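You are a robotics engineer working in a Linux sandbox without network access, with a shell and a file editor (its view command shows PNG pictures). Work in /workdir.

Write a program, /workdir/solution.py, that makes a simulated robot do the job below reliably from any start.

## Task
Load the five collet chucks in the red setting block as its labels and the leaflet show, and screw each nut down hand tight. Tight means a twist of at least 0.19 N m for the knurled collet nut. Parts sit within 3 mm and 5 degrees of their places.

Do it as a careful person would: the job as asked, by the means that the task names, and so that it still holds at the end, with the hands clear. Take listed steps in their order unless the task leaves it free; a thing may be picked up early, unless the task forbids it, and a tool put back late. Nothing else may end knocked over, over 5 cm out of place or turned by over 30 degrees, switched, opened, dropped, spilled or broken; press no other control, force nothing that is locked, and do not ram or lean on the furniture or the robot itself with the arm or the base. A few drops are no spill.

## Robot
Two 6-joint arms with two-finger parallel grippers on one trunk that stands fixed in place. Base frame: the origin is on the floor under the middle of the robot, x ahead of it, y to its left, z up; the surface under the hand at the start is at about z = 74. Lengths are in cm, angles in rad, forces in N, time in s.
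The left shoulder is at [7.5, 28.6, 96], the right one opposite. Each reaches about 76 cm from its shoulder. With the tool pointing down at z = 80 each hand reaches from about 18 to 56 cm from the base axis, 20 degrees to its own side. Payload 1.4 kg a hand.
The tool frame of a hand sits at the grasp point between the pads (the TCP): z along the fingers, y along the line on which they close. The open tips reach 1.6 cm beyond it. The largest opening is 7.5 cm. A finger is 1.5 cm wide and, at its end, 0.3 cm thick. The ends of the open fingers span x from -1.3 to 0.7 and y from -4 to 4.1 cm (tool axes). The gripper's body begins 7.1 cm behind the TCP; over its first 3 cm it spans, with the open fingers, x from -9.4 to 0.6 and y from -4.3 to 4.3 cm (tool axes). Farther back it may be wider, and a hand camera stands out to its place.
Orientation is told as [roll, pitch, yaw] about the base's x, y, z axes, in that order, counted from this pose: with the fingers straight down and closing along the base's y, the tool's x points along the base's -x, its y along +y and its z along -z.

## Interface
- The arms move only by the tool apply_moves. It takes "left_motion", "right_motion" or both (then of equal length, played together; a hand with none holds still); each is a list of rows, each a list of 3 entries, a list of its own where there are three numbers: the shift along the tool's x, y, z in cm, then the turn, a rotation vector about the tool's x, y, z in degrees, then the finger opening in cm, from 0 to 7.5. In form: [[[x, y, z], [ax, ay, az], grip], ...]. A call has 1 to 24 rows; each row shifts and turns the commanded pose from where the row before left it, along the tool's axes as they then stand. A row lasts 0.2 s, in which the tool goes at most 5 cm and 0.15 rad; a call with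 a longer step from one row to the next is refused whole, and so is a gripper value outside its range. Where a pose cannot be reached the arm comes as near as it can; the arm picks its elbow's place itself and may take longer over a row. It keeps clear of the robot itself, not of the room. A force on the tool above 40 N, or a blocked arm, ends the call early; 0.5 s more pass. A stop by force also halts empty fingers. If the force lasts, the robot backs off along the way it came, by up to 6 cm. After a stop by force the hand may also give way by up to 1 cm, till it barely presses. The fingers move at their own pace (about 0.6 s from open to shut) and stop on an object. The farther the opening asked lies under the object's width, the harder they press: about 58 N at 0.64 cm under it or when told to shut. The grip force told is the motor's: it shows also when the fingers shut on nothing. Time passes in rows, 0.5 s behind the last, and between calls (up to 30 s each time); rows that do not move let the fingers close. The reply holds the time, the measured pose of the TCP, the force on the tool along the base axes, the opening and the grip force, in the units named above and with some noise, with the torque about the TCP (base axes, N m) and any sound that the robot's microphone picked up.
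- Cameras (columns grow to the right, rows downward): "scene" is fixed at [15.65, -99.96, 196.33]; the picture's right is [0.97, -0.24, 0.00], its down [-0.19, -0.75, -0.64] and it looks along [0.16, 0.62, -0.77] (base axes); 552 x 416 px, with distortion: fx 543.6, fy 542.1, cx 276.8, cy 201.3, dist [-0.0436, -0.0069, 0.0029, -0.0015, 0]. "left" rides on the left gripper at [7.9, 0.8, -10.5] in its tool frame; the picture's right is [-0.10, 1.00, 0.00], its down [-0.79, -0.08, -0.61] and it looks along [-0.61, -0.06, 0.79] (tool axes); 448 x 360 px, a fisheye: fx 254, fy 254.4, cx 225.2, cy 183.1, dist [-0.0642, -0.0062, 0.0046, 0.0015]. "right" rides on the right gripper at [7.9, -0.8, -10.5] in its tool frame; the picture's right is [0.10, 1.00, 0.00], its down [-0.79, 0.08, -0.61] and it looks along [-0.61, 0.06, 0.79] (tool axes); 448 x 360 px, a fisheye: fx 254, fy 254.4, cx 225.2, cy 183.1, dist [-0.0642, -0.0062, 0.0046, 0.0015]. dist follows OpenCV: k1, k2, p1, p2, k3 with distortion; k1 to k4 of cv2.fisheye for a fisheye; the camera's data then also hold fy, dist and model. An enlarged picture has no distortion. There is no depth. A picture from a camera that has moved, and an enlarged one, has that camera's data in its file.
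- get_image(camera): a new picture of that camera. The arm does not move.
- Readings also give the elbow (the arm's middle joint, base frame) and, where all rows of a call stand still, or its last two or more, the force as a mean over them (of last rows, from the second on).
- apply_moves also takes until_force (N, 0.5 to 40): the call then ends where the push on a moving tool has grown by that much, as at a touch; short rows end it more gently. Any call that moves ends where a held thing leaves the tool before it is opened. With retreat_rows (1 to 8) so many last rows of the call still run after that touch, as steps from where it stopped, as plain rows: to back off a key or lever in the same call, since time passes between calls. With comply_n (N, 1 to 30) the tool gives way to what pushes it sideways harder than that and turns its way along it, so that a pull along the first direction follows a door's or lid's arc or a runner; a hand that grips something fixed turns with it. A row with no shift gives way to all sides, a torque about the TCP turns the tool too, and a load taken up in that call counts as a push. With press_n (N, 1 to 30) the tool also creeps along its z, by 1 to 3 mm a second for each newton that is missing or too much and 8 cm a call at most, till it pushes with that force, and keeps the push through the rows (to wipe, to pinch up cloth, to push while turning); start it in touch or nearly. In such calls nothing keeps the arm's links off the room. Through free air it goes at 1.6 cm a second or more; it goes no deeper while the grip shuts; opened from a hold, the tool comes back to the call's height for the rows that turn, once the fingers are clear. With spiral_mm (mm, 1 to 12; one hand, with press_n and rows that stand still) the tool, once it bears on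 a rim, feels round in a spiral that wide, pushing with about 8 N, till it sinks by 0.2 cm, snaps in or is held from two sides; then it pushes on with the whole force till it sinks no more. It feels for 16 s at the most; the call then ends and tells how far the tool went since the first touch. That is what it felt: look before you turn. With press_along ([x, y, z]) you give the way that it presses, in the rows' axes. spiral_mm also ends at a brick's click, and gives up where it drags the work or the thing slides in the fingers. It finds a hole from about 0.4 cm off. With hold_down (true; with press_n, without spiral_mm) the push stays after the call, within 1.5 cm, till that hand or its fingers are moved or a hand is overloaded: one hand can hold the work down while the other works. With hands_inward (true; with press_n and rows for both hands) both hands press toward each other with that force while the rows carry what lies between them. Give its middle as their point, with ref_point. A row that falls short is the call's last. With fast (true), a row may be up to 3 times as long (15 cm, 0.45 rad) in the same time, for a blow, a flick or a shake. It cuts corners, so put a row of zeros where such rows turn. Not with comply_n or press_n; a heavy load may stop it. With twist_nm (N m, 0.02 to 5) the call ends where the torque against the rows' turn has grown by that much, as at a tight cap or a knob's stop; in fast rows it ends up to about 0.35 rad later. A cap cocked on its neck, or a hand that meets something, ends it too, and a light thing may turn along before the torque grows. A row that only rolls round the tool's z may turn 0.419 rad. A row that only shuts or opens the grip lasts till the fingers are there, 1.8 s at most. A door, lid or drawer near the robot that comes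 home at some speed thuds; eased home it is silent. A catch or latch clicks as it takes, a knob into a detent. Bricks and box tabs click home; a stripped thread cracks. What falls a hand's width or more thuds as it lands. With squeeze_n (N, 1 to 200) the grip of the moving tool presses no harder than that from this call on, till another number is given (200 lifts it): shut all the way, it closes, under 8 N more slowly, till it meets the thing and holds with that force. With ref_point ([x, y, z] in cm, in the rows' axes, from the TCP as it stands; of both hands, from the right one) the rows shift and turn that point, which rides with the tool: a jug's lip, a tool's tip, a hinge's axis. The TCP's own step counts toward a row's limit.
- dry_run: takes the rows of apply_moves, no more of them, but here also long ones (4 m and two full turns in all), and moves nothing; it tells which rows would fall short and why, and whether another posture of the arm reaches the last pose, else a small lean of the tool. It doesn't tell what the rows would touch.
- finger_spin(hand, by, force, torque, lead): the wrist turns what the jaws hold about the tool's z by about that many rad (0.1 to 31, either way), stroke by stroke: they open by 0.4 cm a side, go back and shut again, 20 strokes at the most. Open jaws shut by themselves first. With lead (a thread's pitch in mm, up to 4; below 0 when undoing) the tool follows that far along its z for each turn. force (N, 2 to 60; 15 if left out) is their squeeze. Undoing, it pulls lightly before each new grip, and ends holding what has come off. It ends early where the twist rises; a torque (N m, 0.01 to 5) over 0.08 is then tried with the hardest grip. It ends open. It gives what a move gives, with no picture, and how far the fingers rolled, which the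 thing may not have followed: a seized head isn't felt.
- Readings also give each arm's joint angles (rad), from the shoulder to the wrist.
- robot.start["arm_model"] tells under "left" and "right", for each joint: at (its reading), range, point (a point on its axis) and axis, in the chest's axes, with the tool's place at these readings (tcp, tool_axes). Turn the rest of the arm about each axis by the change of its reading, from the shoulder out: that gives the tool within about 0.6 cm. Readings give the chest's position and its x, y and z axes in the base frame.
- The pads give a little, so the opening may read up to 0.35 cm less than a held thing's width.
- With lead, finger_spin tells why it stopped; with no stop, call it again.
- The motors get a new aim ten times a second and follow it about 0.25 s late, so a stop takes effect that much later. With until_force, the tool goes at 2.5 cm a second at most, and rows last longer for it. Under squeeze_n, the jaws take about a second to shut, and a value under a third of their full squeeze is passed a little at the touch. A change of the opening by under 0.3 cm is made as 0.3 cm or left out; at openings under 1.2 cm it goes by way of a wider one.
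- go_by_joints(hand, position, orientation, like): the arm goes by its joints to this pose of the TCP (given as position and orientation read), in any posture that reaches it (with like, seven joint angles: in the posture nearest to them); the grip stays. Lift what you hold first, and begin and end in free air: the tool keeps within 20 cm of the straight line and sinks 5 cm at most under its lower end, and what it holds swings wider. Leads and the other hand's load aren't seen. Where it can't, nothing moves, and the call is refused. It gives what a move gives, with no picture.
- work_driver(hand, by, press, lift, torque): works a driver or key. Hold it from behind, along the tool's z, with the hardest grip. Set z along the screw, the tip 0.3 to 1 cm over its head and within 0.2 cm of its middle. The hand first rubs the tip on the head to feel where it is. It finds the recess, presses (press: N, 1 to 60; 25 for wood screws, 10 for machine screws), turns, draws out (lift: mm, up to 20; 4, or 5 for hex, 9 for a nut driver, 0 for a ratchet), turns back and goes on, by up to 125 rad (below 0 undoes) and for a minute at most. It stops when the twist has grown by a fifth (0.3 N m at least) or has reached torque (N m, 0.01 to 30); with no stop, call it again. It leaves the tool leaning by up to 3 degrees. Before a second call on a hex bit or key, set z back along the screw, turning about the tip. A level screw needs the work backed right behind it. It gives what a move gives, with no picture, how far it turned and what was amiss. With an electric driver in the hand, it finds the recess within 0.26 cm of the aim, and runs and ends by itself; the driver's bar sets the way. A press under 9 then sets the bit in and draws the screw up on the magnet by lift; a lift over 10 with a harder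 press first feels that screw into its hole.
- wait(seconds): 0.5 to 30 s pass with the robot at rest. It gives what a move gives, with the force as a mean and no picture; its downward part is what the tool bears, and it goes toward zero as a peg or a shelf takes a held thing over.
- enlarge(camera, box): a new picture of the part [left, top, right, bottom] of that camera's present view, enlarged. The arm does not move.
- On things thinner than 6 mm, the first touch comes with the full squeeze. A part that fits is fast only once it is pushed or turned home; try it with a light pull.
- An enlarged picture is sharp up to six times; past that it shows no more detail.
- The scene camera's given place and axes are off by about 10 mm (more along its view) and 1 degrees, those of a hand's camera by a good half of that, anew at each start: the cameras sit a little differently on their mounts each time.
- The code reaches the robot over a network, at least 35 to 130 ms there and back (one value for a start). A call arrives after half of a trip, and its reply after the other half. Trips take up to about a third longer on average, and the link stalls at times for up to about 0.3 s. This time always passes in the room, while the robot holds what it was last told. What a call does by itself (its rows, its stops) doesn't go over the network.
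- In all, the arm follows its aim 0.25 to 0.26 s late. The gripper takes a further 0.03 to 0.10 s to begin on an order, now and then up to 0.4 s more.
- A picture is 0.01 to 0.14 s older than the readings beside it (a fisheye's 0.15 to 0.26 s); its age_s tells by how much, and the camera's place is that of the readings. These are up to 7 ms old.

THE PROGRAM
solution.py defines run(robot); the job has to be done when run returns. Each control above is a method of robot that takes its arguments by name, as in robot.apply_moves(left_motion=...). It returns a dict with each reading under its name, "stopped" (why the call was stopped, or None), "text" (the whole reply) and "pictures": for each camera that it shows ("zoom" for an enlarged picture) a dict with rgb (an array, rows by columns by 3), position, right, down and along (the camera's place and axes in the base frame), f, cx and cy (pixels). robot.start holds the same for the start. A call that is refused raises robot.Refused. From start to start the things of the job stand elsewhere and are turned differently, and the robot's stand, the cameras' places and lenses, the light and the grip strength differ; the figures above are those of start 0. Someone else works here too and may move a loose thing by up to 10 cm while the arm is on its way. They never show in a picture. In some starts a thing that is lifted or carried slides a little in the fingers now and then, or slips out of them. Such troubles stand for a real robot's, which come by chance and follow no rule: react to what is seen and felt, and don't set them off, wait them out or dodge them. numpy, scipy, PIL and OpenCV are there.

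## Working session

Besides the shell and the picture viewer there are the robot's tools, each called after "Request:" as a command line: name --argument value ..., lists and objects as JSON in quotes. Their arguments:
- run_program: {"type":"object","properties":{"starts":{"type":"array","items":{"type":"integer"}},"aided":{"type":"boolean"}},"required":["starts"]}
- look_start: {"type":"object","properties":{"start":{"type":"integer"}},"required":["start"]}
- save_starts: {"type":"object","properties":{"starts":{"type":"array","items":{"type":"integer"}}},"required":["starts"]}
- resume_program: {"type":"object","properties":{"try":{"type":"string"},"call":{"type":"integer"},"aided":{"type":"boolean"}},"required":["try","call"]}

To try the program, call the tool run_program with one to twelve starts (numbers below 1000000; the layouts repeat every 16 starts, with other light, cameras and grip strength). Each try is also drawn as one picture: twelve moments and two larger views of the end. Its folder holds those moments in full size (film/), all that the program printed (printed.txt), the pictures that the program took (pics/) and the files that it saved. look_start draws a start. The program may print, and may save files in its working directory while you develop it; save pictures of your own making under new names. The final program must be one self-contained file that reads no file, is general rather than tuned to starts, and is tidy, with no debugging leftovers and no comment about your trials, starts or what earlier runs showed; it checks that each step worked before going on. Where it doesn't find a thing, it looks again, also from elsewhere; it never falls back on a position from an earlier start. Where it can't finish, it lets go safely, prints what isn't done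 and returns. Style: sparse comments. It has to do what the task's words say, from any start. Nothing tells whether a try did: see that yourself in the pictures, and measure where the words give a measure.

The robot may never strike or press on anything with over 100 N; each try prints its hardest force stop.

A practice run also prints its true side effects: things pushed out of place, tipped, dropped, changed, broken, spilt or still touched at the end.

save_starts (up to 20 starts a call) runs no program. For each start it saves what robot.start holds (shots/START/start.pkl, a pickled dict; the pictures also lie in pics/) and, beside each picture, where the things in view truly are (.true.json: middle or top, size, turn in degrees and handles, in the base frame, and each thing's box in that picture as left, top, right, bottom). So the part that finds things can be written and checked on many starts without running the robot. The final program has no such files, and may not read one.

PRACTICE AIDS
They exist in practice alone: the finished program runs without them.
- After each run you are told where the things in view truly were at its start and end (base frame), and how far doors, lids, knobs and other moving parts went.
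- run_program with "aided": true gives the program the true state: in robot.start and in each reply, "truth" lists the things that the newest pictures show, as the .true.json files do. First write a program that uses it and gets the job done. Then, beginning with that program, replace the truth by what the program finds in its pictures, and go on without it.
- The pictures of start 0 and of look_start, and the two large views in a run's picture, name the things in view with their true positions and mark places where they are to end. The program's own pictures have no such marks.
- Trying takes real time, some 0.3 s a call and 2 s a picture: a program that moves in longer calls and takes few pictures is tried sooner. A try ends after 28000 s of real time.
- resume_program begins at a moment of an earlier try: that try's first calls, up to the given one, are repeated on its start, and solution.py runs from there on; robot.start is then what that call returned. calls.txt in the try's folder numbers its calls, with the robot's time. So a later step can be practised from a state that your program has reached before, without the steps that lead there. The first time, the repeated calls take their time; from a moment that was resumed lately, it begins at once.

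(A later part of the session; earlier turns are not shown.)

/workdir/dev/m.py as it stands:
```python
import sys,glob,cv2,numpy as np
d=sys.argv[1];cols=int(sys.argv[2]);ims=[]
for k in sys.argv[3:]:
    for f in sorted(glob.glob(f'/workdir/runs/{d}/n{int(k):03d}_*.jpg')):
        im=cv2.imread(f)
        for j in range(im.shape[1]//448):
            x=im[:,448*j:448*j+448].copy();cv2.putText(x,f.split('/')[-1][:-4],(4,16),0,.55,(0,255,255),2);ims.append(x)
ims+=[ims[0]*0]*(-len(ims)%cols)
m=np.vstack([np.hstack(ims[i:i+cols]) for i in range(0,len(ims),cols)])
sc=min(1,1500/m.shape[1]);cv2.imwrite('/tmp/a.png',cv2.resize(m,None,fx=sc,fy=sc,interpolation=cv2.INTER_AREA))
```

View /workdir/runs/025_start99/film.png

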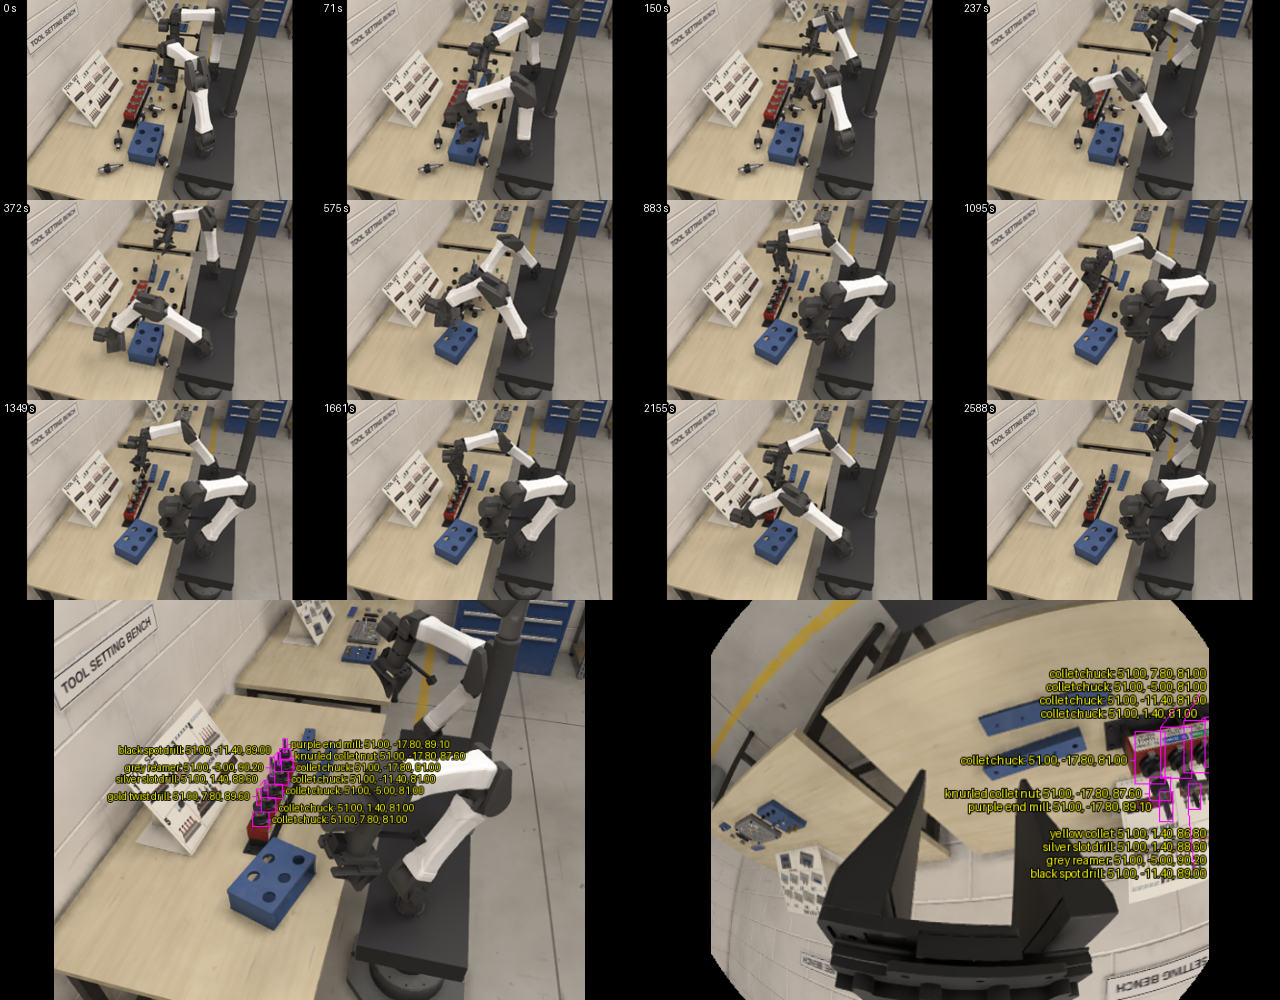

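```bash
cd /workdir; awk '{n=substr($1,2)+0} n>=205 && n<=375' runs/025_start99/log.txt | cut -c1-200
```

```text
[205 t353 r647 c46] watch 23.75 66.57
[207 t357 r652 c46] watch 26.77 50.15
[209 t360 r656 c46] watch 28.05 62.65
[210 t360 r658 c47] n022_inspect [26.87 31.03 76.11] (chuck@[27.2 31.9 75.9]) (0.46) () ()
[210 t360 r658 c47] SAVED 
[210 t360 r658 c48] MOVE chuck@[55.  22.  75.8] left 1.58 to 10 [ 51.28 -11.64  74.75] 8.57 50.00
[212 t364 r663 c48] n023_pregrasp 0.73 [-0.01  0.12  0.06]
[214 t365 r666 c48] n024_pregrasp 0.76 [-0.   -0.01 -0.05]
[219 t372 r674 c48] closed 4.55 4.55 [ 0.01  0.1   0.15 -0.   -0.    0.  ]
[225 t391 r700 c48] watch 20.27 19.35
[227 t391 r706 c51] n025_hold 0.69 [ 0.08 -0.15 -0.11] [-0.26 -0.18 -0.06]
[229 t391 r714 c51] n026_guide 0.55
[229 t391 r714 c51] n027_hold 0.72 [ 0.34 -0.03  0.3 ] [ 0.04 -1.34  0.02]
[230 t396 r717 c51] steer 0 [0.04 0.08 0.  ] [-0.32  0.26  0.  ]
[232 t396 r721 c51] n028_guide 0.47
[232 t396 r721 c51] n029_hold 0.73 [ 0.01  0.01 -0.02] [0.   0.03 0.  ]
[233 t398 r724 c51] steer 0 [ 0.12 -0.08 -0.06] [-0.43  0.31  0.  ]
[234 t400 r726 c51] steer 0 [-0.05  0.06 -0.  ] [-0.41  0.32  0.  ]
[235 t401 r728 c51] steer 0 [-0.01 -0.   -0.07] [-0.46  0.21  0.  ]
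[238 t406 r733 c51] SAVED 
[240 t406 r736 c52] n030_locate 0.65 0.72 [-0.04 -0.18  0.67] [0.   0.01 1.  ] (0.55 0.72 0.72)
[243 t415 r746 c52] n031_surround right 2.69 -144.00 0.75 [-0.03  0.04  0.12]
[252 t439 r772 c52] twist 2.58 -144.00 -143.11 -0.14 [-0.8 -1.7 10.5] [0.04 0.16 0.08] None
[252 t439 r772 c52] ENG D -1 right 0.67 -144.00 -143.11 False 0.14 0 0.14 29.87
[257 t444 r781 c52] n032_locate 0.65 0.73 [-0.01  0.07 -0.07] [0. 0. 1.] (0.73 0.37 0.69)
[257 t444 r781 c52] SAVED 
[257 t444 r781 c53] MOVE chuck@[27.2 31.9 75.9] left 4.30 to 8 [51.26  1.16 74.75] 11.99 70.00
[259 t448 r785 c53] n033_pregrasp 0.46 [ 0.02 -0.44  0.01]
[261 t450 r788 c54] n034_pregrasp 0.65 [-0.51 -0.56  0.29]
[266 t458 r793 c54] closed 2.57 2.76 [-0.01 -0.01  0.11  0.   -0.   -0.  ]
[269 t461 r798 c54] n035_hold 0.78 [-0.    0.12 -0.2 ] [-0.39 -0.89 -0.01]
[274 t480 r823 c54] watch 32.76 11.97
[276 t480 r830 c57] n036_hold 0.67 [4.32 3.29 1.79] [ -5.45 -28.67   0.04]
[278 t488 r838 c57] watch 32.73 11.90
[280 t488 r842 c58] n037_guide 0.60
[280 t488 r842 c58] n038_hold 0.67 [-0.32 -0.34 -0.17] [ 0.25  2.94 -0.02]
[281 t490 r844 c58] steer 0 [-0.    0.03 -0.17] [ 0.81 -0.62  0.  ]
[283 t490 r848 c58] n039_guide 0.66
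[283 t490 r848 c58] n040_hold 0.64 [0.11 0.07 0.08] [ 0.02 -0.51 -0.  ]
[285 t492 r851 c58] steer 1 [-0.07  0.15 -0.12] [ 0.36 -0.28  0.  ]
[286 t494 r853 c58] steer 0 [ 0.03 -0.01  0.34] [ 0.66 -0.03  0.  ]
[287 t495 r855 c58] steer 0 [ 0.02 -0.19  0.19] [0.85 0.13 0.  ]
[290 t500 r859 c58] SAVED 
[292 t500 r862 c58] n041_locate 0.64 0.68 [ 0.15 -0.09  0.66] [-0.01  0.02  1.  ] (0.47 0.68 0.66)
[295 t507 r869 c59] n042_surround left 3.25 -132.00 0.70 [-0.08  0.13 -0.03]
[305 t527 r890 c59] twist 2.58 -132.00 -52.63 -1.12 [ 1.2 -0.3  0.4] [ 0.05 -0.02  0.02] stopped in row 24 (left hand): the torque grew by the amount asked; the commanded pose is now the measured one
[305 t527 r890 c59] ENG E -1 left 0.66 -132.00 -52.63 True 1.12 0 1.12 50.95
[310 t531 r899 c59] n043_locate 0.68 0.77 [ 0.08 -0.08 -0.19] [0.   0.01 1.  ] (0.77 0.44 0.45)
[310 t531 r899 c59] SAVED 
[310 t531 r899 c60] MOVE chuck@[45.3  8.3 76.1] right 5.55 to 12 [ 51.29 -18.04  74.75] 12.11 60.00
[313 t539 r906 c60] n044_pregrasp 0.49 [-0.51 -0.12 -1.52]
[316 t542 r910 c61] n045_pregrasp 0.42 [-0.09  0.32 -0.07]
[316 t542 r910 c61] TROUBLE the chuck is not where it was
[316 t542 r910 c61] SAVED 
[317 t546 r913 c61] watch 25.58 49.83
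[319 t551 r917 c61] watch 24.41 75.54
[321 t553 r921 c61] watch 22.74 47.57
[322 t553 r924 c62] n046_inspect [44.96  8.64 76.  ] (chuck@[45.6  7.9 76.2]) (0.71) () ()
[322 t553 r924 c62] SAVED 
[322 t553 r924 c62] MOVE chuck@[45.6  7.9 76.2] right 2.64 to 12 [ 51.29 -18.04  74.75] 11.32 50.00
[324 t557 r928 c63] n047_pregrasp 0.81 [ 0.04 -0.07 -0.18]
[327 t560 r932 c63] n048_pregrasp 0.73 [0.02 0.1  0.01]
[332 t566 r936 c63] closed 2.60 2.72 [-0.19  0.09  0.09  0.   -0.   -0.  ]
[335 t569 r946 c64] n049_hold 0.58 [ 0.84 -0.54 -3.44] [  3.4  -13.83   0.2 ]
[336 t572 r948 c65] TROUBLE stopped in row 1 (right hand): the held thing left the tool; the commanded pose is now the measured one
[336 t572 r948 c65] SAVED 
[341 t578 r953 c65] watch 26.82 65.11
[343 t582 r958 c65] watch 27.65 39.68
[344 t582 r960 c65] watch 21.56 26.97
[345 t582 r962 c66] n050_inspect [47.58  9.21 76.  ] (chuck@[46.   8.3 75.9]) (0.47) () ()
[345 t582 r962 c66] SAVED 
[345 t582 r963 c67] MOVE chuck@[46.   8.3 75.9] left 6.50 to 9 [51.27 -5.24 74.75] 10.90 70.00
[349 t594 r974 c67] n051_pregrasp 0.46 [ 0.85 -0.29  0.06]
[352 t597 r978 c67] n052_pregrasp 0.84 [0.17 0.01 0.09]
[359 t606 r986 c67] closed 2.63 2.72 [ 0.06  0.02  0.12 -0.   -0.   -0.  ]
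[362 t609 r993 c67] n053_hold 0.81 [-0.01 -0.   -0.06] [ 0.2  -0.92 -0.  ]
[366 t623 r1012 c68] watch 23.81 18.72
[368 t623 r1017 c70] n054_hold 0.61 [0.28 0.04 0.41] [0.56 0.1  0.  ]
[370 t623 r1023 c70] n055_guide 0.48
[370 t623 r1023 c70] n056_hold 0.64 [ 0.13  0.14 -0.05] [-0.45 -0.09  0.02]
[373 t630 r1029 c70] steer 2 [-0.14  0.15 -0.44] [ 0.04 -0.06  0.  ]
[375 t630 r1032 c71] n057_guide 0.46
[375 t630 r1032 c71] n058_hold 0.58 [-0.02 -0.09 -0.1 ] [-0.72 -0.1   0.01]
```

```bash
cd /workdir; head -12 runs/025_start104/log.txt | cut -c1-900; echo ...; grep -E "MOVE|TROUBLE|inspect|found" runs/025_start104/log.txt | cut -c1-260
```

```text
[37 t38 r184 c29] found (cutter6@[ 57.1 -22.   79.1] cutter8@[ 62.  -32.9  78. ] cutter10@[ 55.4 -18.3  78.4] cutter9@[ 60.4 -29.3  79.7] cutter12@[ 58.7 -25.6  78.6] chuck@[38.4 20.7 76.2] chuck@[55.2 40.7 75.8] chuck@[62.1 51.7 76.1] chuck@[31.1 41.1 75.9] nut@[ 38.5 -27.8  75.1] nut@[ 48.4 -34.6  75.2] nut@[ 34.3 -15.2  75.1] nut@[36.2  7.3 75.1] nut@[62.5 31.9 75.8] collet6@[50.4 -4.8 75. ] collet10@[ 45.3 -39.9  75.9] collet9@[46.2 -4.1 75.8] collet8@[43.   2.2 75.9] collet12@[47.4  0.9 75.8]) doubtful () missing ((chuck 0))
[38 t72 r211 c30] watch 28.29 41.35
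[40 t77 r217 c30] watch 26.95 61.18
[42 t80 r222 c30] watch 29.94 63.45
[43 t80 r224 c31] n001_inspect [58.7 31.5 75.5] () () () ()
[44 t83 r226 c31] watch 32.74 48.68
[47 t90 r238 c31] watch 29.78 27.66
[50 t96 r247 c31] watch 25.79 46.47
[51 t96 r249 c31] n002_inspect [70.7 -0.6 75.5] () () () ()
[52 t100 r251 c31] watch 25.19 71.51
[54 t103 r256 c31] watch 26.14 32.94
[56 t106 r260 c31] watch 22.36 34.05
...
[37 t38 r184 c29] found (cutter6@[ 57.1 -22.   79.1] cutter8@[ 62.  -32.9  78. ] cutter10@[ 55.4 -18.3  78.4] cutter9@[ 60.4 -29.3  79.7] cutter12@[ 58.7 -25.6  78.6] chuck@[38.4 20.7 76.2] chuck@[55.2 40.7 75.8] chuck@[62.1 51.7 76.1] chuck@[31.1 41.1 75.9] n
[43 t80 r224 c31] n001_inspect [58.7 31.5 75.5] () () () ()
[51 t96 r249 c31] n002_inspect [70.7 -0.6 75.5] () () () ()
[57 t106 r262 c32] n003_inspect [66.2 31.5 75.5] () () () ()
[63 t118 r278 c33] n004_inspect [44.6 24.9 75.5] () () () ()
[69 t128 r294 c33] n005_inspect [62.3 18.3 75.5] () () () ()
[75 t139 r307 c34] n006_inspect [62.3  7.8 75.5] () () (chuck@[46.  20.8 76.2] chuck@[45.9 20.8 75.9] chuck@[45.1 22.  76.2]) (0.29 0.27 0.23)
[81 t151 r322 c35] n007_inspect [50.6 44.1 75.5] () () () ()
[81 t151 r323 c35] MOVE chuck@[38.4 20.7 76.2] right 2.02 to 12 [56.35 -2.86 74.75] 8.82 40.00
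[124 t222 r429 c40] TROUBLE stopped in row 24 (right hand): the arm was blocked; the commanded pose is now the measured one
[147 t256 r485 c41] MOVE chuck@[62.1 51.7 76.1] left 3.61 to 8 [56.34 16.34 74.75] 8.15 80.00
[149 t261 r491 c42] TROUBLE the chuck is not where it was
[155 t273 r508 c43] n021_inspect [62.02 51.61 76.  ] (chuck@[62.3 51.4 75.7]) (0.67) () ()
[205 t347 r619 c48] found () doubtful () missing ((chuck 0))
[211 t363 r641 c49] n022_inspect [43.7 24.  75.5] () () () ()
[218 t378 r659 c50] n023_inspect [58.7 31.5 75.5] () () (chuck@[42.9 26.6 75.9] chuck@[42.3 26.5 76.2]) (0.25 0.22)
[224 t388 r673 c50] n024_inspect [66.2 31.8 75.5] () () () ()
[231 t404 r693 c51] n025_inspect [70.7 -0.3 75.5] () () () ()
[236 t409 r702 c52] n026_inspect [62.3 12.3 75.5] () () (chuck@[45.4 21.1 76.1] chuck@[45.9 23.3 76.2]) (0.22 0.21)
[240 t413 r710 c52] n027_inspect [62.6  5.1 75.5] () () () ()
[246 t427 r725 c55] n028_inspect [62.3 19.8 75.5] () () (chuck@[46.4 23.3 75.9] chuck@[46.4 22.7 76.1] chuck@[45.4 25.  76.1]) (0.31 0.25 0.23)
[252 t438 r735 c56] n029_inspect [50.6 42.6 75.5] () () (chuck@[49.7 24.6 76.2] chuck@[49.3 24.5 75.9]) (0.33 0.31)
[252 t438 r736 c56] MOVE chuck@[62.3 51.4 75.7] left 3.10 to 9 [56.34  9.94 74.75] 8.44 60.00
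[283 t484 r791 c58] MOVE chuck@[55.2 40.7 75.8] left 2.97 to None [43.56 25.94 76.3 ] 8.50 70.00
[307 t523 r838 c60] n040_inspect [40.35 21.18 76.  ] () () (chuck@[40.2 20.7 76.1] chuck@[40.1 20.6 75.9] chuck@[38.  18.2 75.9] chuck@[37.8 18.  76.1] chuck@[38.3 21.3 75.8] chuck@[38.2 20.8 76.1] chuck@[43.6 26.9 76.2] chuck@[41.9 23.  76.2]) (0.40 0.35 0.28
[357 t598 r927 c65] found (chuck@[40.1 20.9 76.1]) doubtful () missing ((chuck 0))
[364 t617 r946 c66] n041_inspect [58.7 31.5 75.5] () () () ()
[370 t626 r958 c67] n042_inspect [66.2 31.8 75.5] () () () ()
[377 t643 r976 c67] n043_inspect [70.4  1.8 75.5] () () () ()
[383 t654 r989 c68] n044_inspect [44.9 23.4 75.5] () () () ()
[388 t659 r999 c69] n045_inspect [62.6  9.6 75.5] () () (chuck@[44.1 25.2 75.9] chuck@[44.6 24.9 76.2] chuck@[46.3 24.2 75.9] chuck@[44.5 20.5 75.9] chuck@[46.2 25.1 76.2]) (0.26 0.22 0.22 0.21 0.21)
[394 t669 r1010 c69] n046_inspect [62.3 16.8 75.5] () () (chuck@[44.5 19.9 75.9] chuck@[45.8 25.4 76.2] chuck@[45.9 25.6 75.9]) (0.27 0.26 0.22)
[400 t680 r1024 c70] n047_inspect [50.6 39.  75.5] () () (chuck@[49.3 22.7 76.1]) (0.26)
[405 t688 r1034 c71] n048_inspect [50.6 46.2 75.5] () () () ()
[405 t688 r1034 c71] MOVE chuck@[40.1 20.9 76.1] left 1.87 to 6 [56.34 22.74 74.75] 8.30 70.00
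[436 t732 r1099 c76] MOVE chuck@[31.1 41.1 75.9] left 8.20 to None [46.07 61.28 76.3 ] 5.86 110.00
[458 t767 r1146 c78] MOVE chuck@[50.4 56.6 76.2] left 3.42 to 8 [56.34 16.34 74.75] 10.60 90.00
[511 t861 r1284 c87] TROUBLE stopped in row 24 (left hand): the arm was blocked; the commanded pose is now the measured one
[586 t969 r1441 c92] found () doubtful () missing ((chuck 0))
[593 t988 r1458 c93] n075_inspect [71.  -3.6 75.5] () () () ()
[599 t997 r1468 c94] n076_inspect [ 72.5 -15.3  75.5] () () () ()
[604 t1003 r1477 c95] n077_inspect [53.9 31.2 75.5] () () (chuck@[41.5 24.3 76.2] chuck@[46.2 23.9 76.2] chuck@[41.9 24.1 75.9]) (0.22 0.21 0.21)
[610 t1018 r1493 c96] n078_inspect [70.1 11.4 75.5] () () () ()
[617 t1032 r1512 c97] n079_inspect [62.6 21.9 75.5] () () () ()
[623 t1043 r1530 c98] n080_inspect [62.3  4.5 75.5] () () () ()
[630 t1058 r1550 c99] n081_inspect [ 45.5 -22.5  76.3] () () () ()
[630 t1058 r1550 c99] TROUBLE a chuck is not to be found
[680 t1131 r1655 c103] found () doubtful () missing ((chuck 0))
[686 t1148 r1673 c104] n082_inspect [71.6 -9.3 75.5] () () () ()
[692 t1156 r1685 c105] n083_inspect [69.8 16.5 75.5] () () () ()
[699 t1168 r1698 c105] n084_inspect [ 73.4 -20.4  75.5] () () (chuck@[55.2 -8.7 75.9] chuck@[55.3 -8.6 76.2] chuck@[ 56.  -13.   75.9] chuck@[ 55.8 -12.4  76.2] chuck@[57.2 -8.1 75.9]) (0.32 0.30 0.28 0.26 0.21)
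[706 t1180 r1712 c106] n085_inspect [70.7  6.3 75.5] () () () ()
[713 t1194 r1726 c106] n086_inspect [62.3 -0.6 75.5] () () () ()
[719 t1204 r1740 c107] n087_inspect [ 45.5 -27.6  76.3] () () () ()
[725 t1214 r1751 c108] n088_inspect [ 45.5 -13.2  76.3] () () (chuck@[27.6 -5.3 76.1]) (0.45)
[725 t1214 r1751 c108] TROUBLE a chuck is not to be found
[776 t1289 r1840 c112] found () doubtful () missing ((chuck 0))
[782 t1303 r1853 c113] n089_inspect [ 56.9 -30.6  75.5] () () () ()
[788 t1313 r1864 c113] n090_inspect [ 53.6 -23.1  75.5] () () () ()
[794 t1321 r1875 c115] n091_inspect [41.3 25.8 75.5] () () (chuck@[42.4 21.9 76.1] chuck@[45.4 25.6 76.2] chuck@[45.3 25.5 75.9]) (0.23 0.23 0.20)
[800 t1332 r1890 c115] n092_inspect [50.9 33.9 75.5] () () (chuck@[43.5 26.7 76.1] chuck@[43.8 26.3 75.9]) (0.22 0.21)
[800 t1332 r1890 c115] TROUBLE a chuck is not to be found
```

```bash
cd /workdir/dev; cat src/40_find.py
```

```text
# ---------------------------------------------------------------- finding things

WOOD, GLARE, SHADE, DARK, STEEL, WHITE, RED, YELLOW, GREEN, BLUE, PURPLE, UNSEEN, ANY = range(13)
TINTS = {6: [RED], 8: [YELLOW], 9: [GREEN], 10: [BLUE], 12: [WHITE, STEEL, GLARE, SHADE]}
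RINGS = {6: (0.98, -0.22), 8: (0.25, -1.11), 9: (-0.68, -0.43), 10: (-0.26, 0.51), 12: (0.04, -0.06)}
COATS = {6: [YELLOW], 8: [STEEL, WHITE, WOOD, GLARE, SHADE], 9: [DARK, STEEL], 10: [DARK], 12: [PURPLE]}
PAINT = {"block": (RED, DARK, DARK), "leaflet": (WHITE,), "rack": (BLUE,), "stand": (BLUE,), "strip": (BLUE,)}
PALE_WOOD = np.array([1.09, 1.0, 0.87])
CELL, SURE = 0.3, 0.45


def covered(view):
    """The pixels that the robot's hands and arms take up."""
    mask = np.zeros(view.rgb.shape[:2], np.uint8)
    for thing in view.fingers:
        for box in thing.shape.boxes:
            corners = carry(thing.pose, box[:3] + box[3:] * CUBE)
            if ((corners - view.eye) @ view.pose[:3, 2]).min() > 1:
                cv2.fillConvexPoly(mask, cv2.convexHull(np.int32(np.clip(view.project(corners), -4000, 4000))), 1)
    return mask > 0


def bench_colours(view, near=24, far=71):
    """Colours from where the bench should be, and which of them are burnt out."""
    spots = np.mgrid[near:far:1.5, -57:57:1.5, BENCH:BENCH + 1].reshape(3, -1).T
    uv = view.project(spots)
    u, v = np.int32(uv[view.inside(uv) & (uv[:, 1] < 300) & ((spots - view.eye) @ view.pose[:3, 2] > 3)]).T
    return view.rgb[v, u].astype(float), view.burnt[v, u]


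def balance(views, arm):
    """Takes a camera's colour cast out, so that the bench shows as pale wood."""
    own = [view for view in views if view.arm is arm]
    seen = np.vstack([colours[~burnt] for colours, burnt in (bench_colours(view, 33, 62) for view in own)]) + 1
    tints = seen / seen[:, 1:2]
    pale = (abs(np.log(tints)) < 0.35).all(1) & (seen[:, 1] > max(90, np.median(seen[:, 1])))
    gains = PALE_WOOD / np.median(tints[pale], axis=0) if pale.sum() > 50 else np.ones(3)
    arm.gains = arm.gains * gains
    for view in own:
        view.rgb = tinted(view.rgb, gains)


def colour_classes(view):
    """The class of each pixel, judged against the colour of the bench in the same picture."""
    seen, burnt = bench_colours(view)
    wooden = ~burnt & (seen[:, 0] > 1.06 * seen[:, 2]) & (seen[:, 0] < 1.3 * seen[:, 1]) & (seen[:, 1] > 70)
    glaring = burnt.sum() > wooden.sum()
    seen = np.outer(seen[burnt, 2], PALE_WOOD / PALE_WOOD[2]) if glaring else seen[wooden]
    if len(seen) < 10:
        return np.full(view.rgb.shape[:2], UNSEEN, np.uint8)
    wood = np.median(seen[seen[:, 1] >= np.percentile(seen[:, 1], 35)], axis=0)
    r, light, b = np.moveaxis(np.log((cv2.GaussianBlur(view.rgb, (0, 0), 0.5) + np.float32(12)) / np.float32(wood + 12)), -1, 0)
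    r, b = r - light, b - light
    rules = [(view.burnt & glaring, GLARE), (r > 0.36, RED), ((r < -0.28) & (b < 0.1), GREEN), (b < -0.28, YELLOW), (b - r > 0.5, BLUE),
             ((b > 0.26) & (r > 0.05), PURPLE), (light + 1.6 * np.clip(0.13 - b, 0, 0.2) < -0.72, DARK),
             ((b > 0.065) & (light > -0.2), WHITE), (b > 0.065, STEEL), (glaring & (light < -0.2), SHADE)]
    out = np.select(*zip(*rules), WOOD).astype(np.uint8)
    out[covered(view)] = UNSEEN
    return out


def depth_picture(view, fixtures, bench):
    """For every other pixel, the depth of the nearest fixture and the colour that it would show (any, off the bench)."""
    u, v = np.meshgrid(*(np.arange(0.5, n, 2, dtype=np.float32) for n in view.size))
    rays = np.dstack([(u - view.centre[0]) / view.f, (v - view.centre[1]) / view.f, np.ones_like(u)]).astype(np.float32)
    depth, tint = np.full(u.shape, 1e3, np.float32), np.full(u.shape, UNSEEN, np.uint8)
    if bench is not None:
        ways = rays @ view.pose[:3, :3].T
        tint[beyond(bench, view.eye + ways * (BENCH - view.eye[2]) / np.minimum(ways[..., 2:], -1e-3)) > 0] = ANY
    for thing in fixtures:
        local = inverse(thing.pose) @ view.pose
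        pace = 1 / (rays @ np.float32(local[:3, :3].T) + np.float32(1e-7)).transpose(2, 0, 1)
        for box, colour in zip(thing.shape.boxes, PAINT[thing.kind]):
            middle = np.float32(box[:3] - local[:3, 3])[:, None, None] * pace
            half = np.float32(box[3:] + 0.1)[:, None, None] * abs(pace)
            near, far = (middle - half).max(0), (middle + half).min(0)
            hit = (near < far) & (near > 0) & (near < depth)
            depth[hit], tint[hit] = near[hit], colour
    return depth, tint


class Evidence:
    """Votes of several pictures on the colour at any point, and maps of them over a patch of the bench."""

    def __init__(self, views, things=(), bench=None, middle=(46, 0), half=(38, 72)):
        self.views, self.pictures, self.known, self.layers = list(views), [], [], {}
        self.fixtures = [thing for thing in things if thing.kind in PAINT]
        ranges = (np.arange(m - h, m + h, CELL) for m, h in zip(middle, np.broadcast_to(half, 2)))
        self.grid = np.stack(np.meshgrid(*ranges, indexing="ij"), -1)
        self.ground, self.paint = np.full(self.grid.shape[:2], BENCH), np.full(self.grid.shape[:2], WOOD)
        self.usable = np.ones(self.ground.shape, bool) if bench is None else beyond(bench, self.grid) < 1.0
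        for thing in self.fixtures:
            local = carry(inverse(thing.pose), self.at(BENCH))
            if thing.kind == "leaflet":
                self.usable &= (local[..., 0] < -0.3) | (abs(local[..., 1]) > 24.5)
                continue
            for box, colour in list(zip(thing.shape.boxes, PAINT[thing.kind]))[::-1]:
                inside = (abs(local[..., :2]) < box[3:5]).all(-1)
                self.ground[inside], self.paint[inside] = BENCH + box[2] + box[5], colour
        # Straight edges of the bench and the fixtures look like thin parts.
        off_edge = CELL * sum(ndimage.distance_transform_edt(side) for side in (self.ground > BENCH, self.ground == BENCH))
        self.open = np.clip((off_edge - 0.6) / 0.8, 0, 1) * (1 if bench is None else np.clip(-beyond(bench, self.grid) / 3, 0, 1))
        for view in views:
            classes = colour_classes(view)
            depth, tint = (a.repeat(2, 0).repeat(2, 1) for a in depth_picture(view, self.fixtures, bench))
            classes[(classes == tint) | (tint == ANY) & np.isin(classes, (DARK, STEEL, WHITE, YELLOW))] += UNSEEN
            self.pictures.append((classes, depth.astype(np.float16)))
        self.explain([thing for thing in things if thing.kind not in PAINT])

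    @property
    def things(self):
        return self.fixtures + self.known

    def at(self, height):
        return np.dstack([self.grid, np.broadcast_to(height, self.grid.shape[:2])])

    def spot(self, cell, height=0.0):
        return np.r_[self.grid[cell], self.ground[cell] + height]

    def explain(self, parts):
        """Takes the pixels of known parts out of the vote."""
        ring = about(Z, np.arange(10) * np.pi / 5)[..., 0]
        for part in parts:
            rings = carry(part.pose, np.array([ring * (r + 0.08) + z * Z for z, r in part.shape.outline]))
            for view, (classes, _) in zip(self.views, self.pictures):
                if (part.middle - view.eye) @ view.pose[:3, 2] > 7:
                    uv = np.int32(np.rint(view.project(rings)))
                    for pair in np.concatenate([uv[:-1], uv[1:]], 1):
                        cv2.fillConvexPoly(classes, cv2.convexHull(pair), UNSEEN)
        self.known += parts
        self.layers = {} if parts else self.layers

    def layer(self, height):
        if height not in self.layers:
            self.layers[height] = np.float16(self.votes(self.at(self.ground + height))[0] * self.usable[..., None])
        return np.float32(self.layers[height])

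    def coloured(self, height, tints):
        """The share of the pictures that see these colours, other than the ground's, through each cell at this height."""
        wanted = np.isin(np.arange(UNSEEN), tints) & (np.arange(UNSEEN) != self.paint[..., None])
        return (self.layer(height) * wanted).sum(-1) * (self.ground < BENCH + 1)

    def solid(self, height):
        return self.coloured(height, range(DARK, UNSEEN))

    def votes(self, points, normals=None):
        flat = np.float32(points).reshape(-1, 3)
        tally = np.zeros((len(flat), 2 * UNSEEN + 1), np.float32)
        for view, (classes, depth) in zip(self.views, self.pictures):
            x, y, z = ((flat - np.float32(view.eye)) @ np.float32(view.pose[:3, :3])).T
            scale = np.float32(view.f) / np.maximum(z, 1)
            u, v = x * scale + np.float32(view.centre[0] + 0.5), y * scale + np.float32(view.centre[1] + 0.5)
            which = np.nonzero((z > 8) & (u > 0) & (v > 0) & (u < view.size[0]) & (v < view.size[1]))[0]
            if normals is not None:
                which = which[(unit(view.eye - flat[which]) * normals[which]).sum(1) > 0.25]
            pixel = v[which].astype(int), u[which].astype(int)
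            tally[which, classes[pixel]] += (z[which] < depth[pixel] + 0.5) * np.minimum(scale[which] / 8, 2) ** 2
        doubtful = tally[:, UNSEEN + 1:2 * UNSEEN]
        tally = tally[:, :UNSEEN] + 0.15 * np.pad(doubtful, ((0, 0), (1, 0)))
        weight = tally.sum(1, keepdims=True)
        return (tally / (weight + 0.15)).reshape(*np.shape(points)[:-1], UNSEEN), weight.reshape(np.shape(points)[:-1])

    def shares(self, thing, bands, rim=()):
        """How much of some bands (z, r) round a thing, and of some rings on its top, shows each colour."""
        out = about(Z, np.arange(12) * np.pi / 6)[..., 0]
        points = carry(thing.pose, np.vstack([out * r + z * Z for z, r in [*bands, *rim]]))
        votes, weight = self.votes(points, np.vstack([out] * len(bands) + [Z] * 12 * len(rim)) @ thing.pose[:3, :3].T)
        return weight @ votes / (weight.sum() + 0.5)


def bench_outline(evidence):
    """The lines (a, b, c) that bound the bench's top."""
    wood = ndimage.binary_opening(evidence.layer(0.0)[..., [WOOD, GLARE]].sum(-1) > 0.6, iterations=6)
    labels = ndimage.label(wood)[0]
    inner = labels[(abs(evidence.grid - (45, 0)) < (15, 40)).all(-1) & wood]
    return ConvexHull(cv2.boxPoints(cv2.minAreaRect(np.float32(evidence.grid[np.isin(labels, inner)])))).equations


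def beyond(outline, points):
    return functools.reduce(np.maximum, (np.asarray(points)[..., :2] @ line[:2] + line[2] for line in outline))


def peaks(score, count, apart, least):
    score, out = np.array(score, np.float32), []
    while len(out) < count and score.max() > least:
        at = np.unravel_index(score.argmax(), score.shape)
        out.append(at)
        cv2.circle(score, (int(at[1]), int(at[0])), int(apart / CELL), -9, -1)
    return out


def matches(maps, patterns, reach, yaws=(0,)):
    """The best match of some patterns on some maps at each cell, and its yaw. A pattern is a function of x and y."""
    offsets = np.arange(-int(reach / CELL), int(reach / CELL) + 1) * CELL
    dx, dy = np.meshgrid(offsets, offsets, indexing="ij")
    best, best_yaw = np.full(maps[0].shape, -9, np.float32), np.zeros(maps[0].shape)
    for yaw in yaws:
        x, y = dx * np.cos(yaw) + dy * np.sin(yaw), dy * np.cos(yaw) - dx * np.sin(yaw)
        score = 0
        for picture, pattern in zip(maps, patterns):
            inner, outer = pattern(x, y)
            outer = outer & ~inner
            score = score + cv2.filter2D(np.float32(picture), -1, np.float32(inner / inner.sum() - 0.7 * outer / max(outer.sum(), 1)))
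        best_yaw[score > best] = yaw
        best = np.maximum(best, score)
    return best / len(maps), best_yaw


def best_views(thing, views, blockers, count=5):
    spots = np.vstack([thing.middle, (thing.corners + 2 * thing.middle) / 3])
    rated = []
    for view in views:
        seen = view.inside(view.project(spots)) & ((spots - view.eye) @ view.pose[:3, 2] > 5)
        if seen.any():
            seen &= ~hidden(spots, view.eye, [b for b in blockers if b is not thing] + view.fingers)
            rated.append((seen.mean() ** 2 * min(view.f / norm(thing.middle - view.eye), 25), view))
    rated.sort(key=lambda r: -r[0])
    return [view for rate, view in rated[:count] if rate > max(1, 0.35 * rated[0][0])]


def find_fixture(kind, evidence, others):
    shape = FIXTURES[kind]
    box = shape.boxes[0]
    votes = evidence.votes(evidence.at(BENCH + box[2] + box[5]))[0][..., PAINT[kind][0]]
    for other in others:
        body = other.shape.boxes[0]
        votes[box_distance(carry(inverse(other.pose), evidence.at(BENCH + body[2])), body) < 0.2] = 0

    def pattern(x, y):
        holes = sum(np.hypot(x - a, y - b) < r for _, r, a, b in shape.rims) > 0
        return (abs(x) < box[3]) & (abs(y) < box[4]) & ~np.array(holes), (abs(x) < box[3] + 1.2) & (abs(y) < box[4] + 1.2)

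    score, yaw = matches([votes], [pattern], np.hypot(box[3], box[4]) + 1.5, np.radians(np.arange(-90, 90, 3)))
    options = []
    for at, flip in itertools.product(peaks(score, 2, 3, 0.15), (0, np.pi) if shape is RACK else (0,)):
        thing = Thing(kind, shape, frame(about(Z, yaw[at] + flip), np.r_[evidence.grid[at], BENCH]))
        thing.rating = fit(thing, best_views(thing, evidence.views, others, 8), leeway(0.35, 0, 0.02), 0.8, blockers=others)
        options.append((thing.rating + score[at], thing))
    return max(options, key=lambda o: o[0])[1] if options else None


def find_leaflet(cloud, block):
    points = cloud[(abs(cloud[:, 0] - block.foot[0] - 26) < 20) & (abs(cloud[:, 2] - BENCH - 15) < 12)]
    best = (11, None)
    for yaw in np.arange(-0.7, 0.7, 0.02):
        rot = about(Z, yaw) @ about(Y, np.radians(30))
        depth = points @ rot[:, 0]
        near = abs(depth[:, None] - depth) < 0.6
        if len(points) and near.sum(1).max() > best[0]:
            best = (near.sum(1).max(), rot, points[near[near.sum(1).argmax()]])
    if best[1] is None:
        return None
    local = best[2] @ best[1]
    local = local[abs(local[:, 1] - np.median(local[:, 1])) < 30]
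    middle = best[1] @ [local[:, 0].mean(), (local[:, 1].min() + local[:, 1].max()) / 2, 0]
    return Thing("leaflet", LEAFLET, frame(best[1], middle + best[1][:, 2] * (BENCH - middle[2]) / best[1][2, 2]))


def find_fixtures(evidence, cloud):
    found = []
    for kind in FIXTURES:
        found += filter(None, [find_fixture(kind, evidence, found)])
    if not found or found[0].kind != "block":
        raise Trouble("the setting block is not in sight")
    return found + list(filter(None, [find_leaflet(cloud, found[0])]))


def read_labels(evidence, block):
    """The size that the colour of each pocket's label asks for."""
    band = np.array([(-3.2, y, z) for y in np.linspace(-2.4, 2.4, 13) for z in (6.0, 6.3, 6.6)])
    votes = [evidence.votes(carry(block.pose, band + y * Y))[0].mean(0) for _, y in POCKETS]
    return max(itertools.permutations(SIZES), key=lambda sizes: sum(v[TINTS[size]].sum() for v, size in zip(votes, sizes)))


def lying(shape, middle, yaw, rise=0.0):
    rot = about(Z, yaw) @ about(Y, np.pi / 2 - rise)
    return frame(rot, middle - shape.length / 2 * rot[:, 2])


def chuck_rests(spot, yaw):
    """A chuck lies on its flange alone, or tipped onto its stud."""
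    return [lying(CHUCK, np.r_[spot[:2], BENCH + height], yaw, rise) for height, rise in ((2.15, 0), (1.9, 0.227))]


def standing(shape, foot):
    """The poses of a part on its foot and on its head."""
    return [frame(pos=foot), frame(about(X, np.pi), foot + shape.length * Z)]


def disc(inner, outer):
    return lambda x, y: (np.hypot(x, y) < inner, np.hypot(x, y) < outer)


def outline_of(shape, border, head=99.0):
    """The pattern of a lying part, or of so much of its head end."""
    def pattern(x, y):
        away = shape.distance(np.stack([y, 0 * y, x + shape.length / 2], -1)).clip(0) * (abs(y) > 0.8 * shape.radius * (shape is not CHUCK))
        away = np.maximum(away, abs(x) - shape.length / 2)
        return (away <= 0.1) & (x > shape.length / 2 - head), (away > 0.1) & (away < border)
    return pattern


def chuck_dark(x, y):
    x = x + 6.25
    return ((abs(x - 8.1) < 1) & (abs(y) < 2.1) | (abs(x - 9.7) < 0.6) & (abs(y) < 1.2) | (abs(x - 1.1) < 1.1) & (abs(y) < 0.45),
            (abs(x - 7) < 6.3) & (abs(y) < 2.9))


def guesses(kind, sizes, evidence, count):
    """Groups of poses in which a part of this kind may lie or stand; of each group one may be right."""
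    fixtures, spot = {thing.kind: thing for thing in evidence.fixtures}, evidence.spot
    shape, yaws = new_part(kind, min(sizes), None).shape, np.radians(np.arange(0, 360, 6))
    if kind == "chuck":
        score, yaw = matches([evidence.coloured(2.0, [DARK]), evidence.solid(2.0)], [chuck_dark, outline_of(CHUCK, 1.2)], 8, yaws)
        for at in peaks(score, count + 4, 2, 0.2):
            yield chuck_rests(spot(at), yaw[at])
        for x, y in RACK_HOLES if "rack" in fixtures else ():
            yield [frame(pos=np.r_[fixtures["rack"].point(x, y, 0)[:2], BENCH + 0.72])]
        return
    tints = [DARK] if kind == "nut" else [tint for size in sizes for tint in (TINTS if kind == "collet" else COATS)[size] if tint > SHADE]
    if kind == "nut":
        score = matches([evidence.layer(h)[..., DARK] for h in (1.0, 2.0)], [disc(1.6, 2.8)] * 2, 3)[0]
        for at in peaks(score * (evidence.ground < BENCH + 1), count + 3, 2.2, 0.25):
            yield standing(NUT, spot(at))
    if kind == "collet":
        score = matches([evidence.solid(3.4), evidence.solid(3.4) + evidence.coloured(3.4, tints)], [disc(0.8, 2)] * 2, 2)[0]
        for at in peaks(score, count + 4, 1.5, 0.15):
            yield standing(shape, spot(at))
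        for x, y in PEGS if "strip" in fixtures else ():
            yield [frame(pos=fixtures["strip"].point(x, y, 0.8))]
    height, head = round(shape.radius, 1), 1.3 if kind == "collet" else 2.5
    maps = [evidence.solid(height), evidence.coloured(height, tints)]
    score, yaw = matches(maps, [outline_of(shape, 1.0), outline_of(shape, 1.0, head)], shape.length / 2 + 2, yaws)
    for at in peaks(score * evidence.open, count + 2, 1.5, 0.22):
        poses = [lying(shape, spot(at, shape.radius), yaw[at] + flip) for flip in (0, np.pi)]
        yield poses + standing(shape, spot(at))[1:] * (kind == "collet")


def likeness(thing, evidence):
    """How well the colours agree with a part in this pose."""
    if thing.kind == "chuck":
        return min(evidence.shares(thing, [(7.5, 2.3), (8.85, 2.3), (9.7, 1.33)])[DARK],
                   1 - evidence.shares(thing, [(3.5, 1.07), (5.5, 1.37), (10.8, 1.33), (11.8, 1.38)])[[BLUE, RED]].sum())
    if thing.kind == "nut":
        return evidence.shares(thing, [(0.5, 1.75), (1.5, 1.75), (2.1, 1.6)])[DARK]
    if thing.kind == "collet":
        ring = evidence.shares(thing, [(2.9, 0.975)], [(3.66, 0.72), (3.66, 0.68)])
        body = evidence.shares(thing, [(0.65, 0.975), (1.0, 0.975)])
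        others = [tints[0] for size, tints in TINTS.items() if size not in (thing.size, 12)]
        return min(1.3 * ring[TINTS[thing.size]].sum() - 2 * ring[others].sum(), 1 - body[others].sum() + body[BLUE] * thing.upright)
    return evidence.shares(thing, [(thing.shape.length - d, thing.shape.radius * 0.5) for d in (0.8, 1.5, 2.2)])[COATS[thing.size]].sum()


def ring_agrees(collet, view, blockers):
    """Whether a close picture shows the right colour at a collet's head, and none at its foot."""
    out = about(Z, np.arange(24) * np.pi / 12)[..., 0]
    ends = [(collet.size, [(2.65, 0.975), (3.05, 0.975), (3.66, 0.72)])] + [(12, [(0.65, 0.975), (1.0, 0.975), (0, 0.72)])] * (not collet.upright)
    for size, bands in ends:
        points = carry(collet.pose, np.vstack([out * r + z * Z for z, r in bands]))
        normals = np.vstack([out, out, 0 * out + np.sign(bands[2][0] - 1) * Z]) @ collet.pose[:3, :3].T
        uv = view.project(points)
        seen = view.inside(uv) & ((unit(view.eye - points) * normals).sum(1) > 0.3) & ~hidden(points, view.eye, blockers + view.fingers)
        if seen.sum() > 8:
            r, g, b = np.log(sample(view.rgb, uv[seen]) + 12.0).T
            tint = np.median([r - g, b - g], axis=1)
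            if all(min(RINGS, key=lambda other: norm(glare * tint - RINGS[other])) != size for glare in (1, 2)):
                return False
    return True


def freedom(thing, shift, rise=0.05):
    """Leeway of a part at rest."""
    if abs(thing.axis[2]) > 0.8:
        return leeway((shift, shift, rise), 0.012)
    return leeway((shift, shift, rise), (0, 0.012), shift * 1.2 / thing.shape.length, about(Z, heading(thing.axis)))


def clash(a, b):
    line = carry(a.pose, np.outer(np.linspace(0.1, 0.9, 7) * a.shape.length, Z))
    return b.distance(line).min() < 0.4 or norm(a.middle - b.middle) < 1.5


def rate(options, evidence, shift=0.25):
    """Fits the likeliest of these parts to the pictures; each gets a rating."""
    options = [(likeness(t, evidence), t) for t in options if not any(clash(t, k) for k in evidence.known)]
    options = [t for like, t in sorted(options, key=lambda o: -o[0])[:3] if like > max(0.2, 0.6 * max(o[0] for o in options))]
    views = options and best_views(options[0], evidence.views, evidence.things)
    for thing in options if views else ():
        thing.rating = fit(thing, views, freedom(thing, shift), 2 * shift, blockers=evidence.things, count=120)
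        thing.rating *= min(likeness(thing, evidence), 0.7) / 0.7
    return options


def find_in_stand(evidence, stand, sizes):
    """Which of these cutters stands in which hole."""
    table = {}
    for size, (x, y) in itertools.product(sizes, STAND_HOLES):
        cutter = new_part("cutter", size, frame(pos=stand.point(x, y, 0.4)))
        above = evidence.shares(cutter, [(cutter.shape.length + d, 0.1) for d in (0.7, 1.2)])[[DARK, YELLOW, PURPLE]].sum()
        rate([cutter], evidence, 0.1)
        cutter.rating *= 1 - above
        table[size, (x, y)] = cutter
    holes = max(itertools.permutations(STAND_HOLES, len(sizes)), key=lambda h: sum(table[key].rating for key in zip(sizes, h)))
    return [table[key] for key in zip(sizes, holes)]


def find_parts(evidence, missing):
    """Looks for these (kind, size) of parts; gives those that it is sure of, and the doubtful ones."""
    missing, sure, doubtful = list(missing), [], []

    def choose(rated, least=SURE):
        chosen = []
        for thing in sorted(rated, key=lambda t: -t.rating):
            if thing.rating > 0.2 and (thing.kind, thing.size) in missing and not any(clash(thing, t) for t in chosen):
                (chosen if thing.rating > least else doubtful).append(thing)
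                if thing.rating > least:
                    missing.remove((thing.kind, thing.size))
        evidence.explain(chosen)
        sure.extend(chosen)

    for stand in (t for t in evidence.fixtures if t.kind == "stand"):
        sizes = [size for kind, size in missing if kind == "cutter"]
        choose(find_in_stand(evidence, stand, sizes), 0.3 if len(sizes) == len(SIZES) else SURE)
    for kind in ("chuck", "nut", "collet", "cutter"):
        wanted = [size for other, size in missing if other == kind]
        rounds = [[size] for size in wanted] if kind == "cutter" else [set(wanted) - {12}, set(wanted) & {12}]
        for sizes in filter(None, rounds):
            groups = guesses(kind, sizes, evidence, len(wanted))
            choose([t for poses in groups for t in rate([new_part(kind, size, pose) for pose in poses for size in sizes], evidence)])
    return sure, [t for t in doubtful if not any(clash(t, other) for other in sure)]


def leftovers(evidence, searched):
    """Places not yet searched where something unexplained shows, then those that no picture shows well; the largest first."""
    low = ndimage.binary_erosion(evidence.usable & (evidence.ground < BENCH + 1), iterations=3)
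    for part in evidence.known:
        low &= part.distance(evidence.at(part.middle[2])) > 1.0
    for spot in searched:
        low &= norm(evidence.grid - spot[:2]) > 4
    blind = np.clip(1 - evidence.votes(evidence.at(BENCH + 1.5))[1] / 1.5, 0, 1)
    odd = np.maximum.reduce([evidence.solid(0.4) - 0.2, evidence.solid(1.0) - 0.2, evidence.solid(3.4) - 0.2]) * (1 - blind)
    return [evidence.spot(at, 1.5) for picture, least in ((odd, 0.05), (blind, 0.25))
            for at in peaks(cv2.blur(np.float32(picture * low * evidence.open ** 3), (7, 7)), 4, 7, least)]


def level(views, arms, tracks, tips, things):
    """Calibrates again, now with the known heights of things that rest on the bench."""
    rows, heights = [], []
    for thing in things:
        number = tracks[0].max() + 1 + len(heights)
        trials = [(views.index(view), copy.copy(view)) for view in best_views(thing, views, things, 7)]
        seen = [(number, i, trial.own_rays(trial.project(thing.middle))) for i, trial in trials
                if fit(thing, [trial], leeway(0), 0.35, 0.2, things, count=120) > 0.4]
        if len(seen) > 2:
            rows += seen
            heights.append((number, thing.middle[2] + BENCH - thing.foot[2]))
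    if rows:
        adjust(views, arms, [np.concatenate([a, b]) for a, b in zip(tracks, zip(*rows))], tips, np.repeat([0.004, 0.002, 0.0012], 3), heights)
    for thing in things:
        thing.pose[2, 3] = BENCH
        thing.rating = fit(thing, best_views(thing, views, things, 8), leeway((0.3, 0.3, 0), 0, 0.01), 0.6, blockers=things)
```

```bash
cd /workdir/dev; python3 m.py 025_start104 1 1 4; cp /tmp/a.png /tmp/b.png; python3 m.py 025_start99 3 22 33 34 35 36 | tail -1; cat t_all.py
```

```text
from util import *
import sys,time
class J(Job):
    def __init__(s,run):
        st=pickle.load(open('/workdir/shots/0/start.pkl','rb'))
        s.arms=[Arm(h,st) for h in('left','right')];s.things=[];s.stations=[];s.hints=[];s.searched=[]
        for a,b in zip(s.arms,state(run)['arms']):
            a.given_mount=b.given_mount;a.mount=b.given_mount.copy()
    def inspect(s,spot): s.looks.append(spot[:2].round())
def survey_views(run,arms,gain=(1,1)):
    V=[];M=moves(run)
    for f in sorted(glob.glob(f'/workdir/runs/{run}/pics/*_zoom.json'))[:24]:
        n=int(os.path.basename(f).split('_')[0]);p=json.load(open(f));k=len(V)%2
        p['rgb']=np.uint8(np.clip(cv2.imread(f[:-4]+'png')[...,::-1]*float(gain[k]),0,255))
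        a=arms[k];a.play=np.zeros(6);a.width=7.5;v=View(p,a);v.fingers=finger_things(v.tool,7.5);V.append(v)
    return V
def judge(j,run):
    T=truth(int(run.split('start')[1]));bad=[]
    names={'red':6,'yellow':8,'green':9,'blue':10,'white':12,'gold':6,'silver':8,'grey':9,'black':10,'purple':12}
    for t in j.things:
        if t.kind in('collet','cutter','chuck'):
            c=[x for x in T if (t.kind=='chuck' and 'chuck' in x['name']) or names.get(x['name'].split()[0])==t.size and (x['name'].endswith('collet'))==(t.kind=='collet')]
            if c and min(norm(t.middle-x['centre']) for x in c)>2.5: bad.append(f'{t.kind}{t.size}@{t.middle.round()}:{t.rating:.2f}')
    return bad
if __name__=='__main__':
  for arg in sys.argv[1:]:
    run,*g=arg.split(':');g=[float(x) for x in g] or (1,1)
    j=J(run);j.looks=[];V=survey_views(run,j.arms,g);t=time.time()
    try: j.make_out(V);j.find_all(V)
    except Exception as e: print(arg,'FAILED',repr(e));continue
    b=j.things[0];o=[round(float(-(l[:2]@b.foot[:2]+l[2]))) for l in sorted(j.bench,key=lambda l:wrap(heading(l[:2])+.5))]
    print(arg,''.join(str(s.size) for s in j.stations),o,np.array([t.rating for t in j.things[:4]]),'missing',[k[:3]+str(s) for k,s in j.missing()],'WRONG',judge(j,run),'looks',len(j.looks),'min %.2f'%min(t.rating for t in j.things if t.kind in KINDS),'%.0fs'%(time.time()-t),flush=True)
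```

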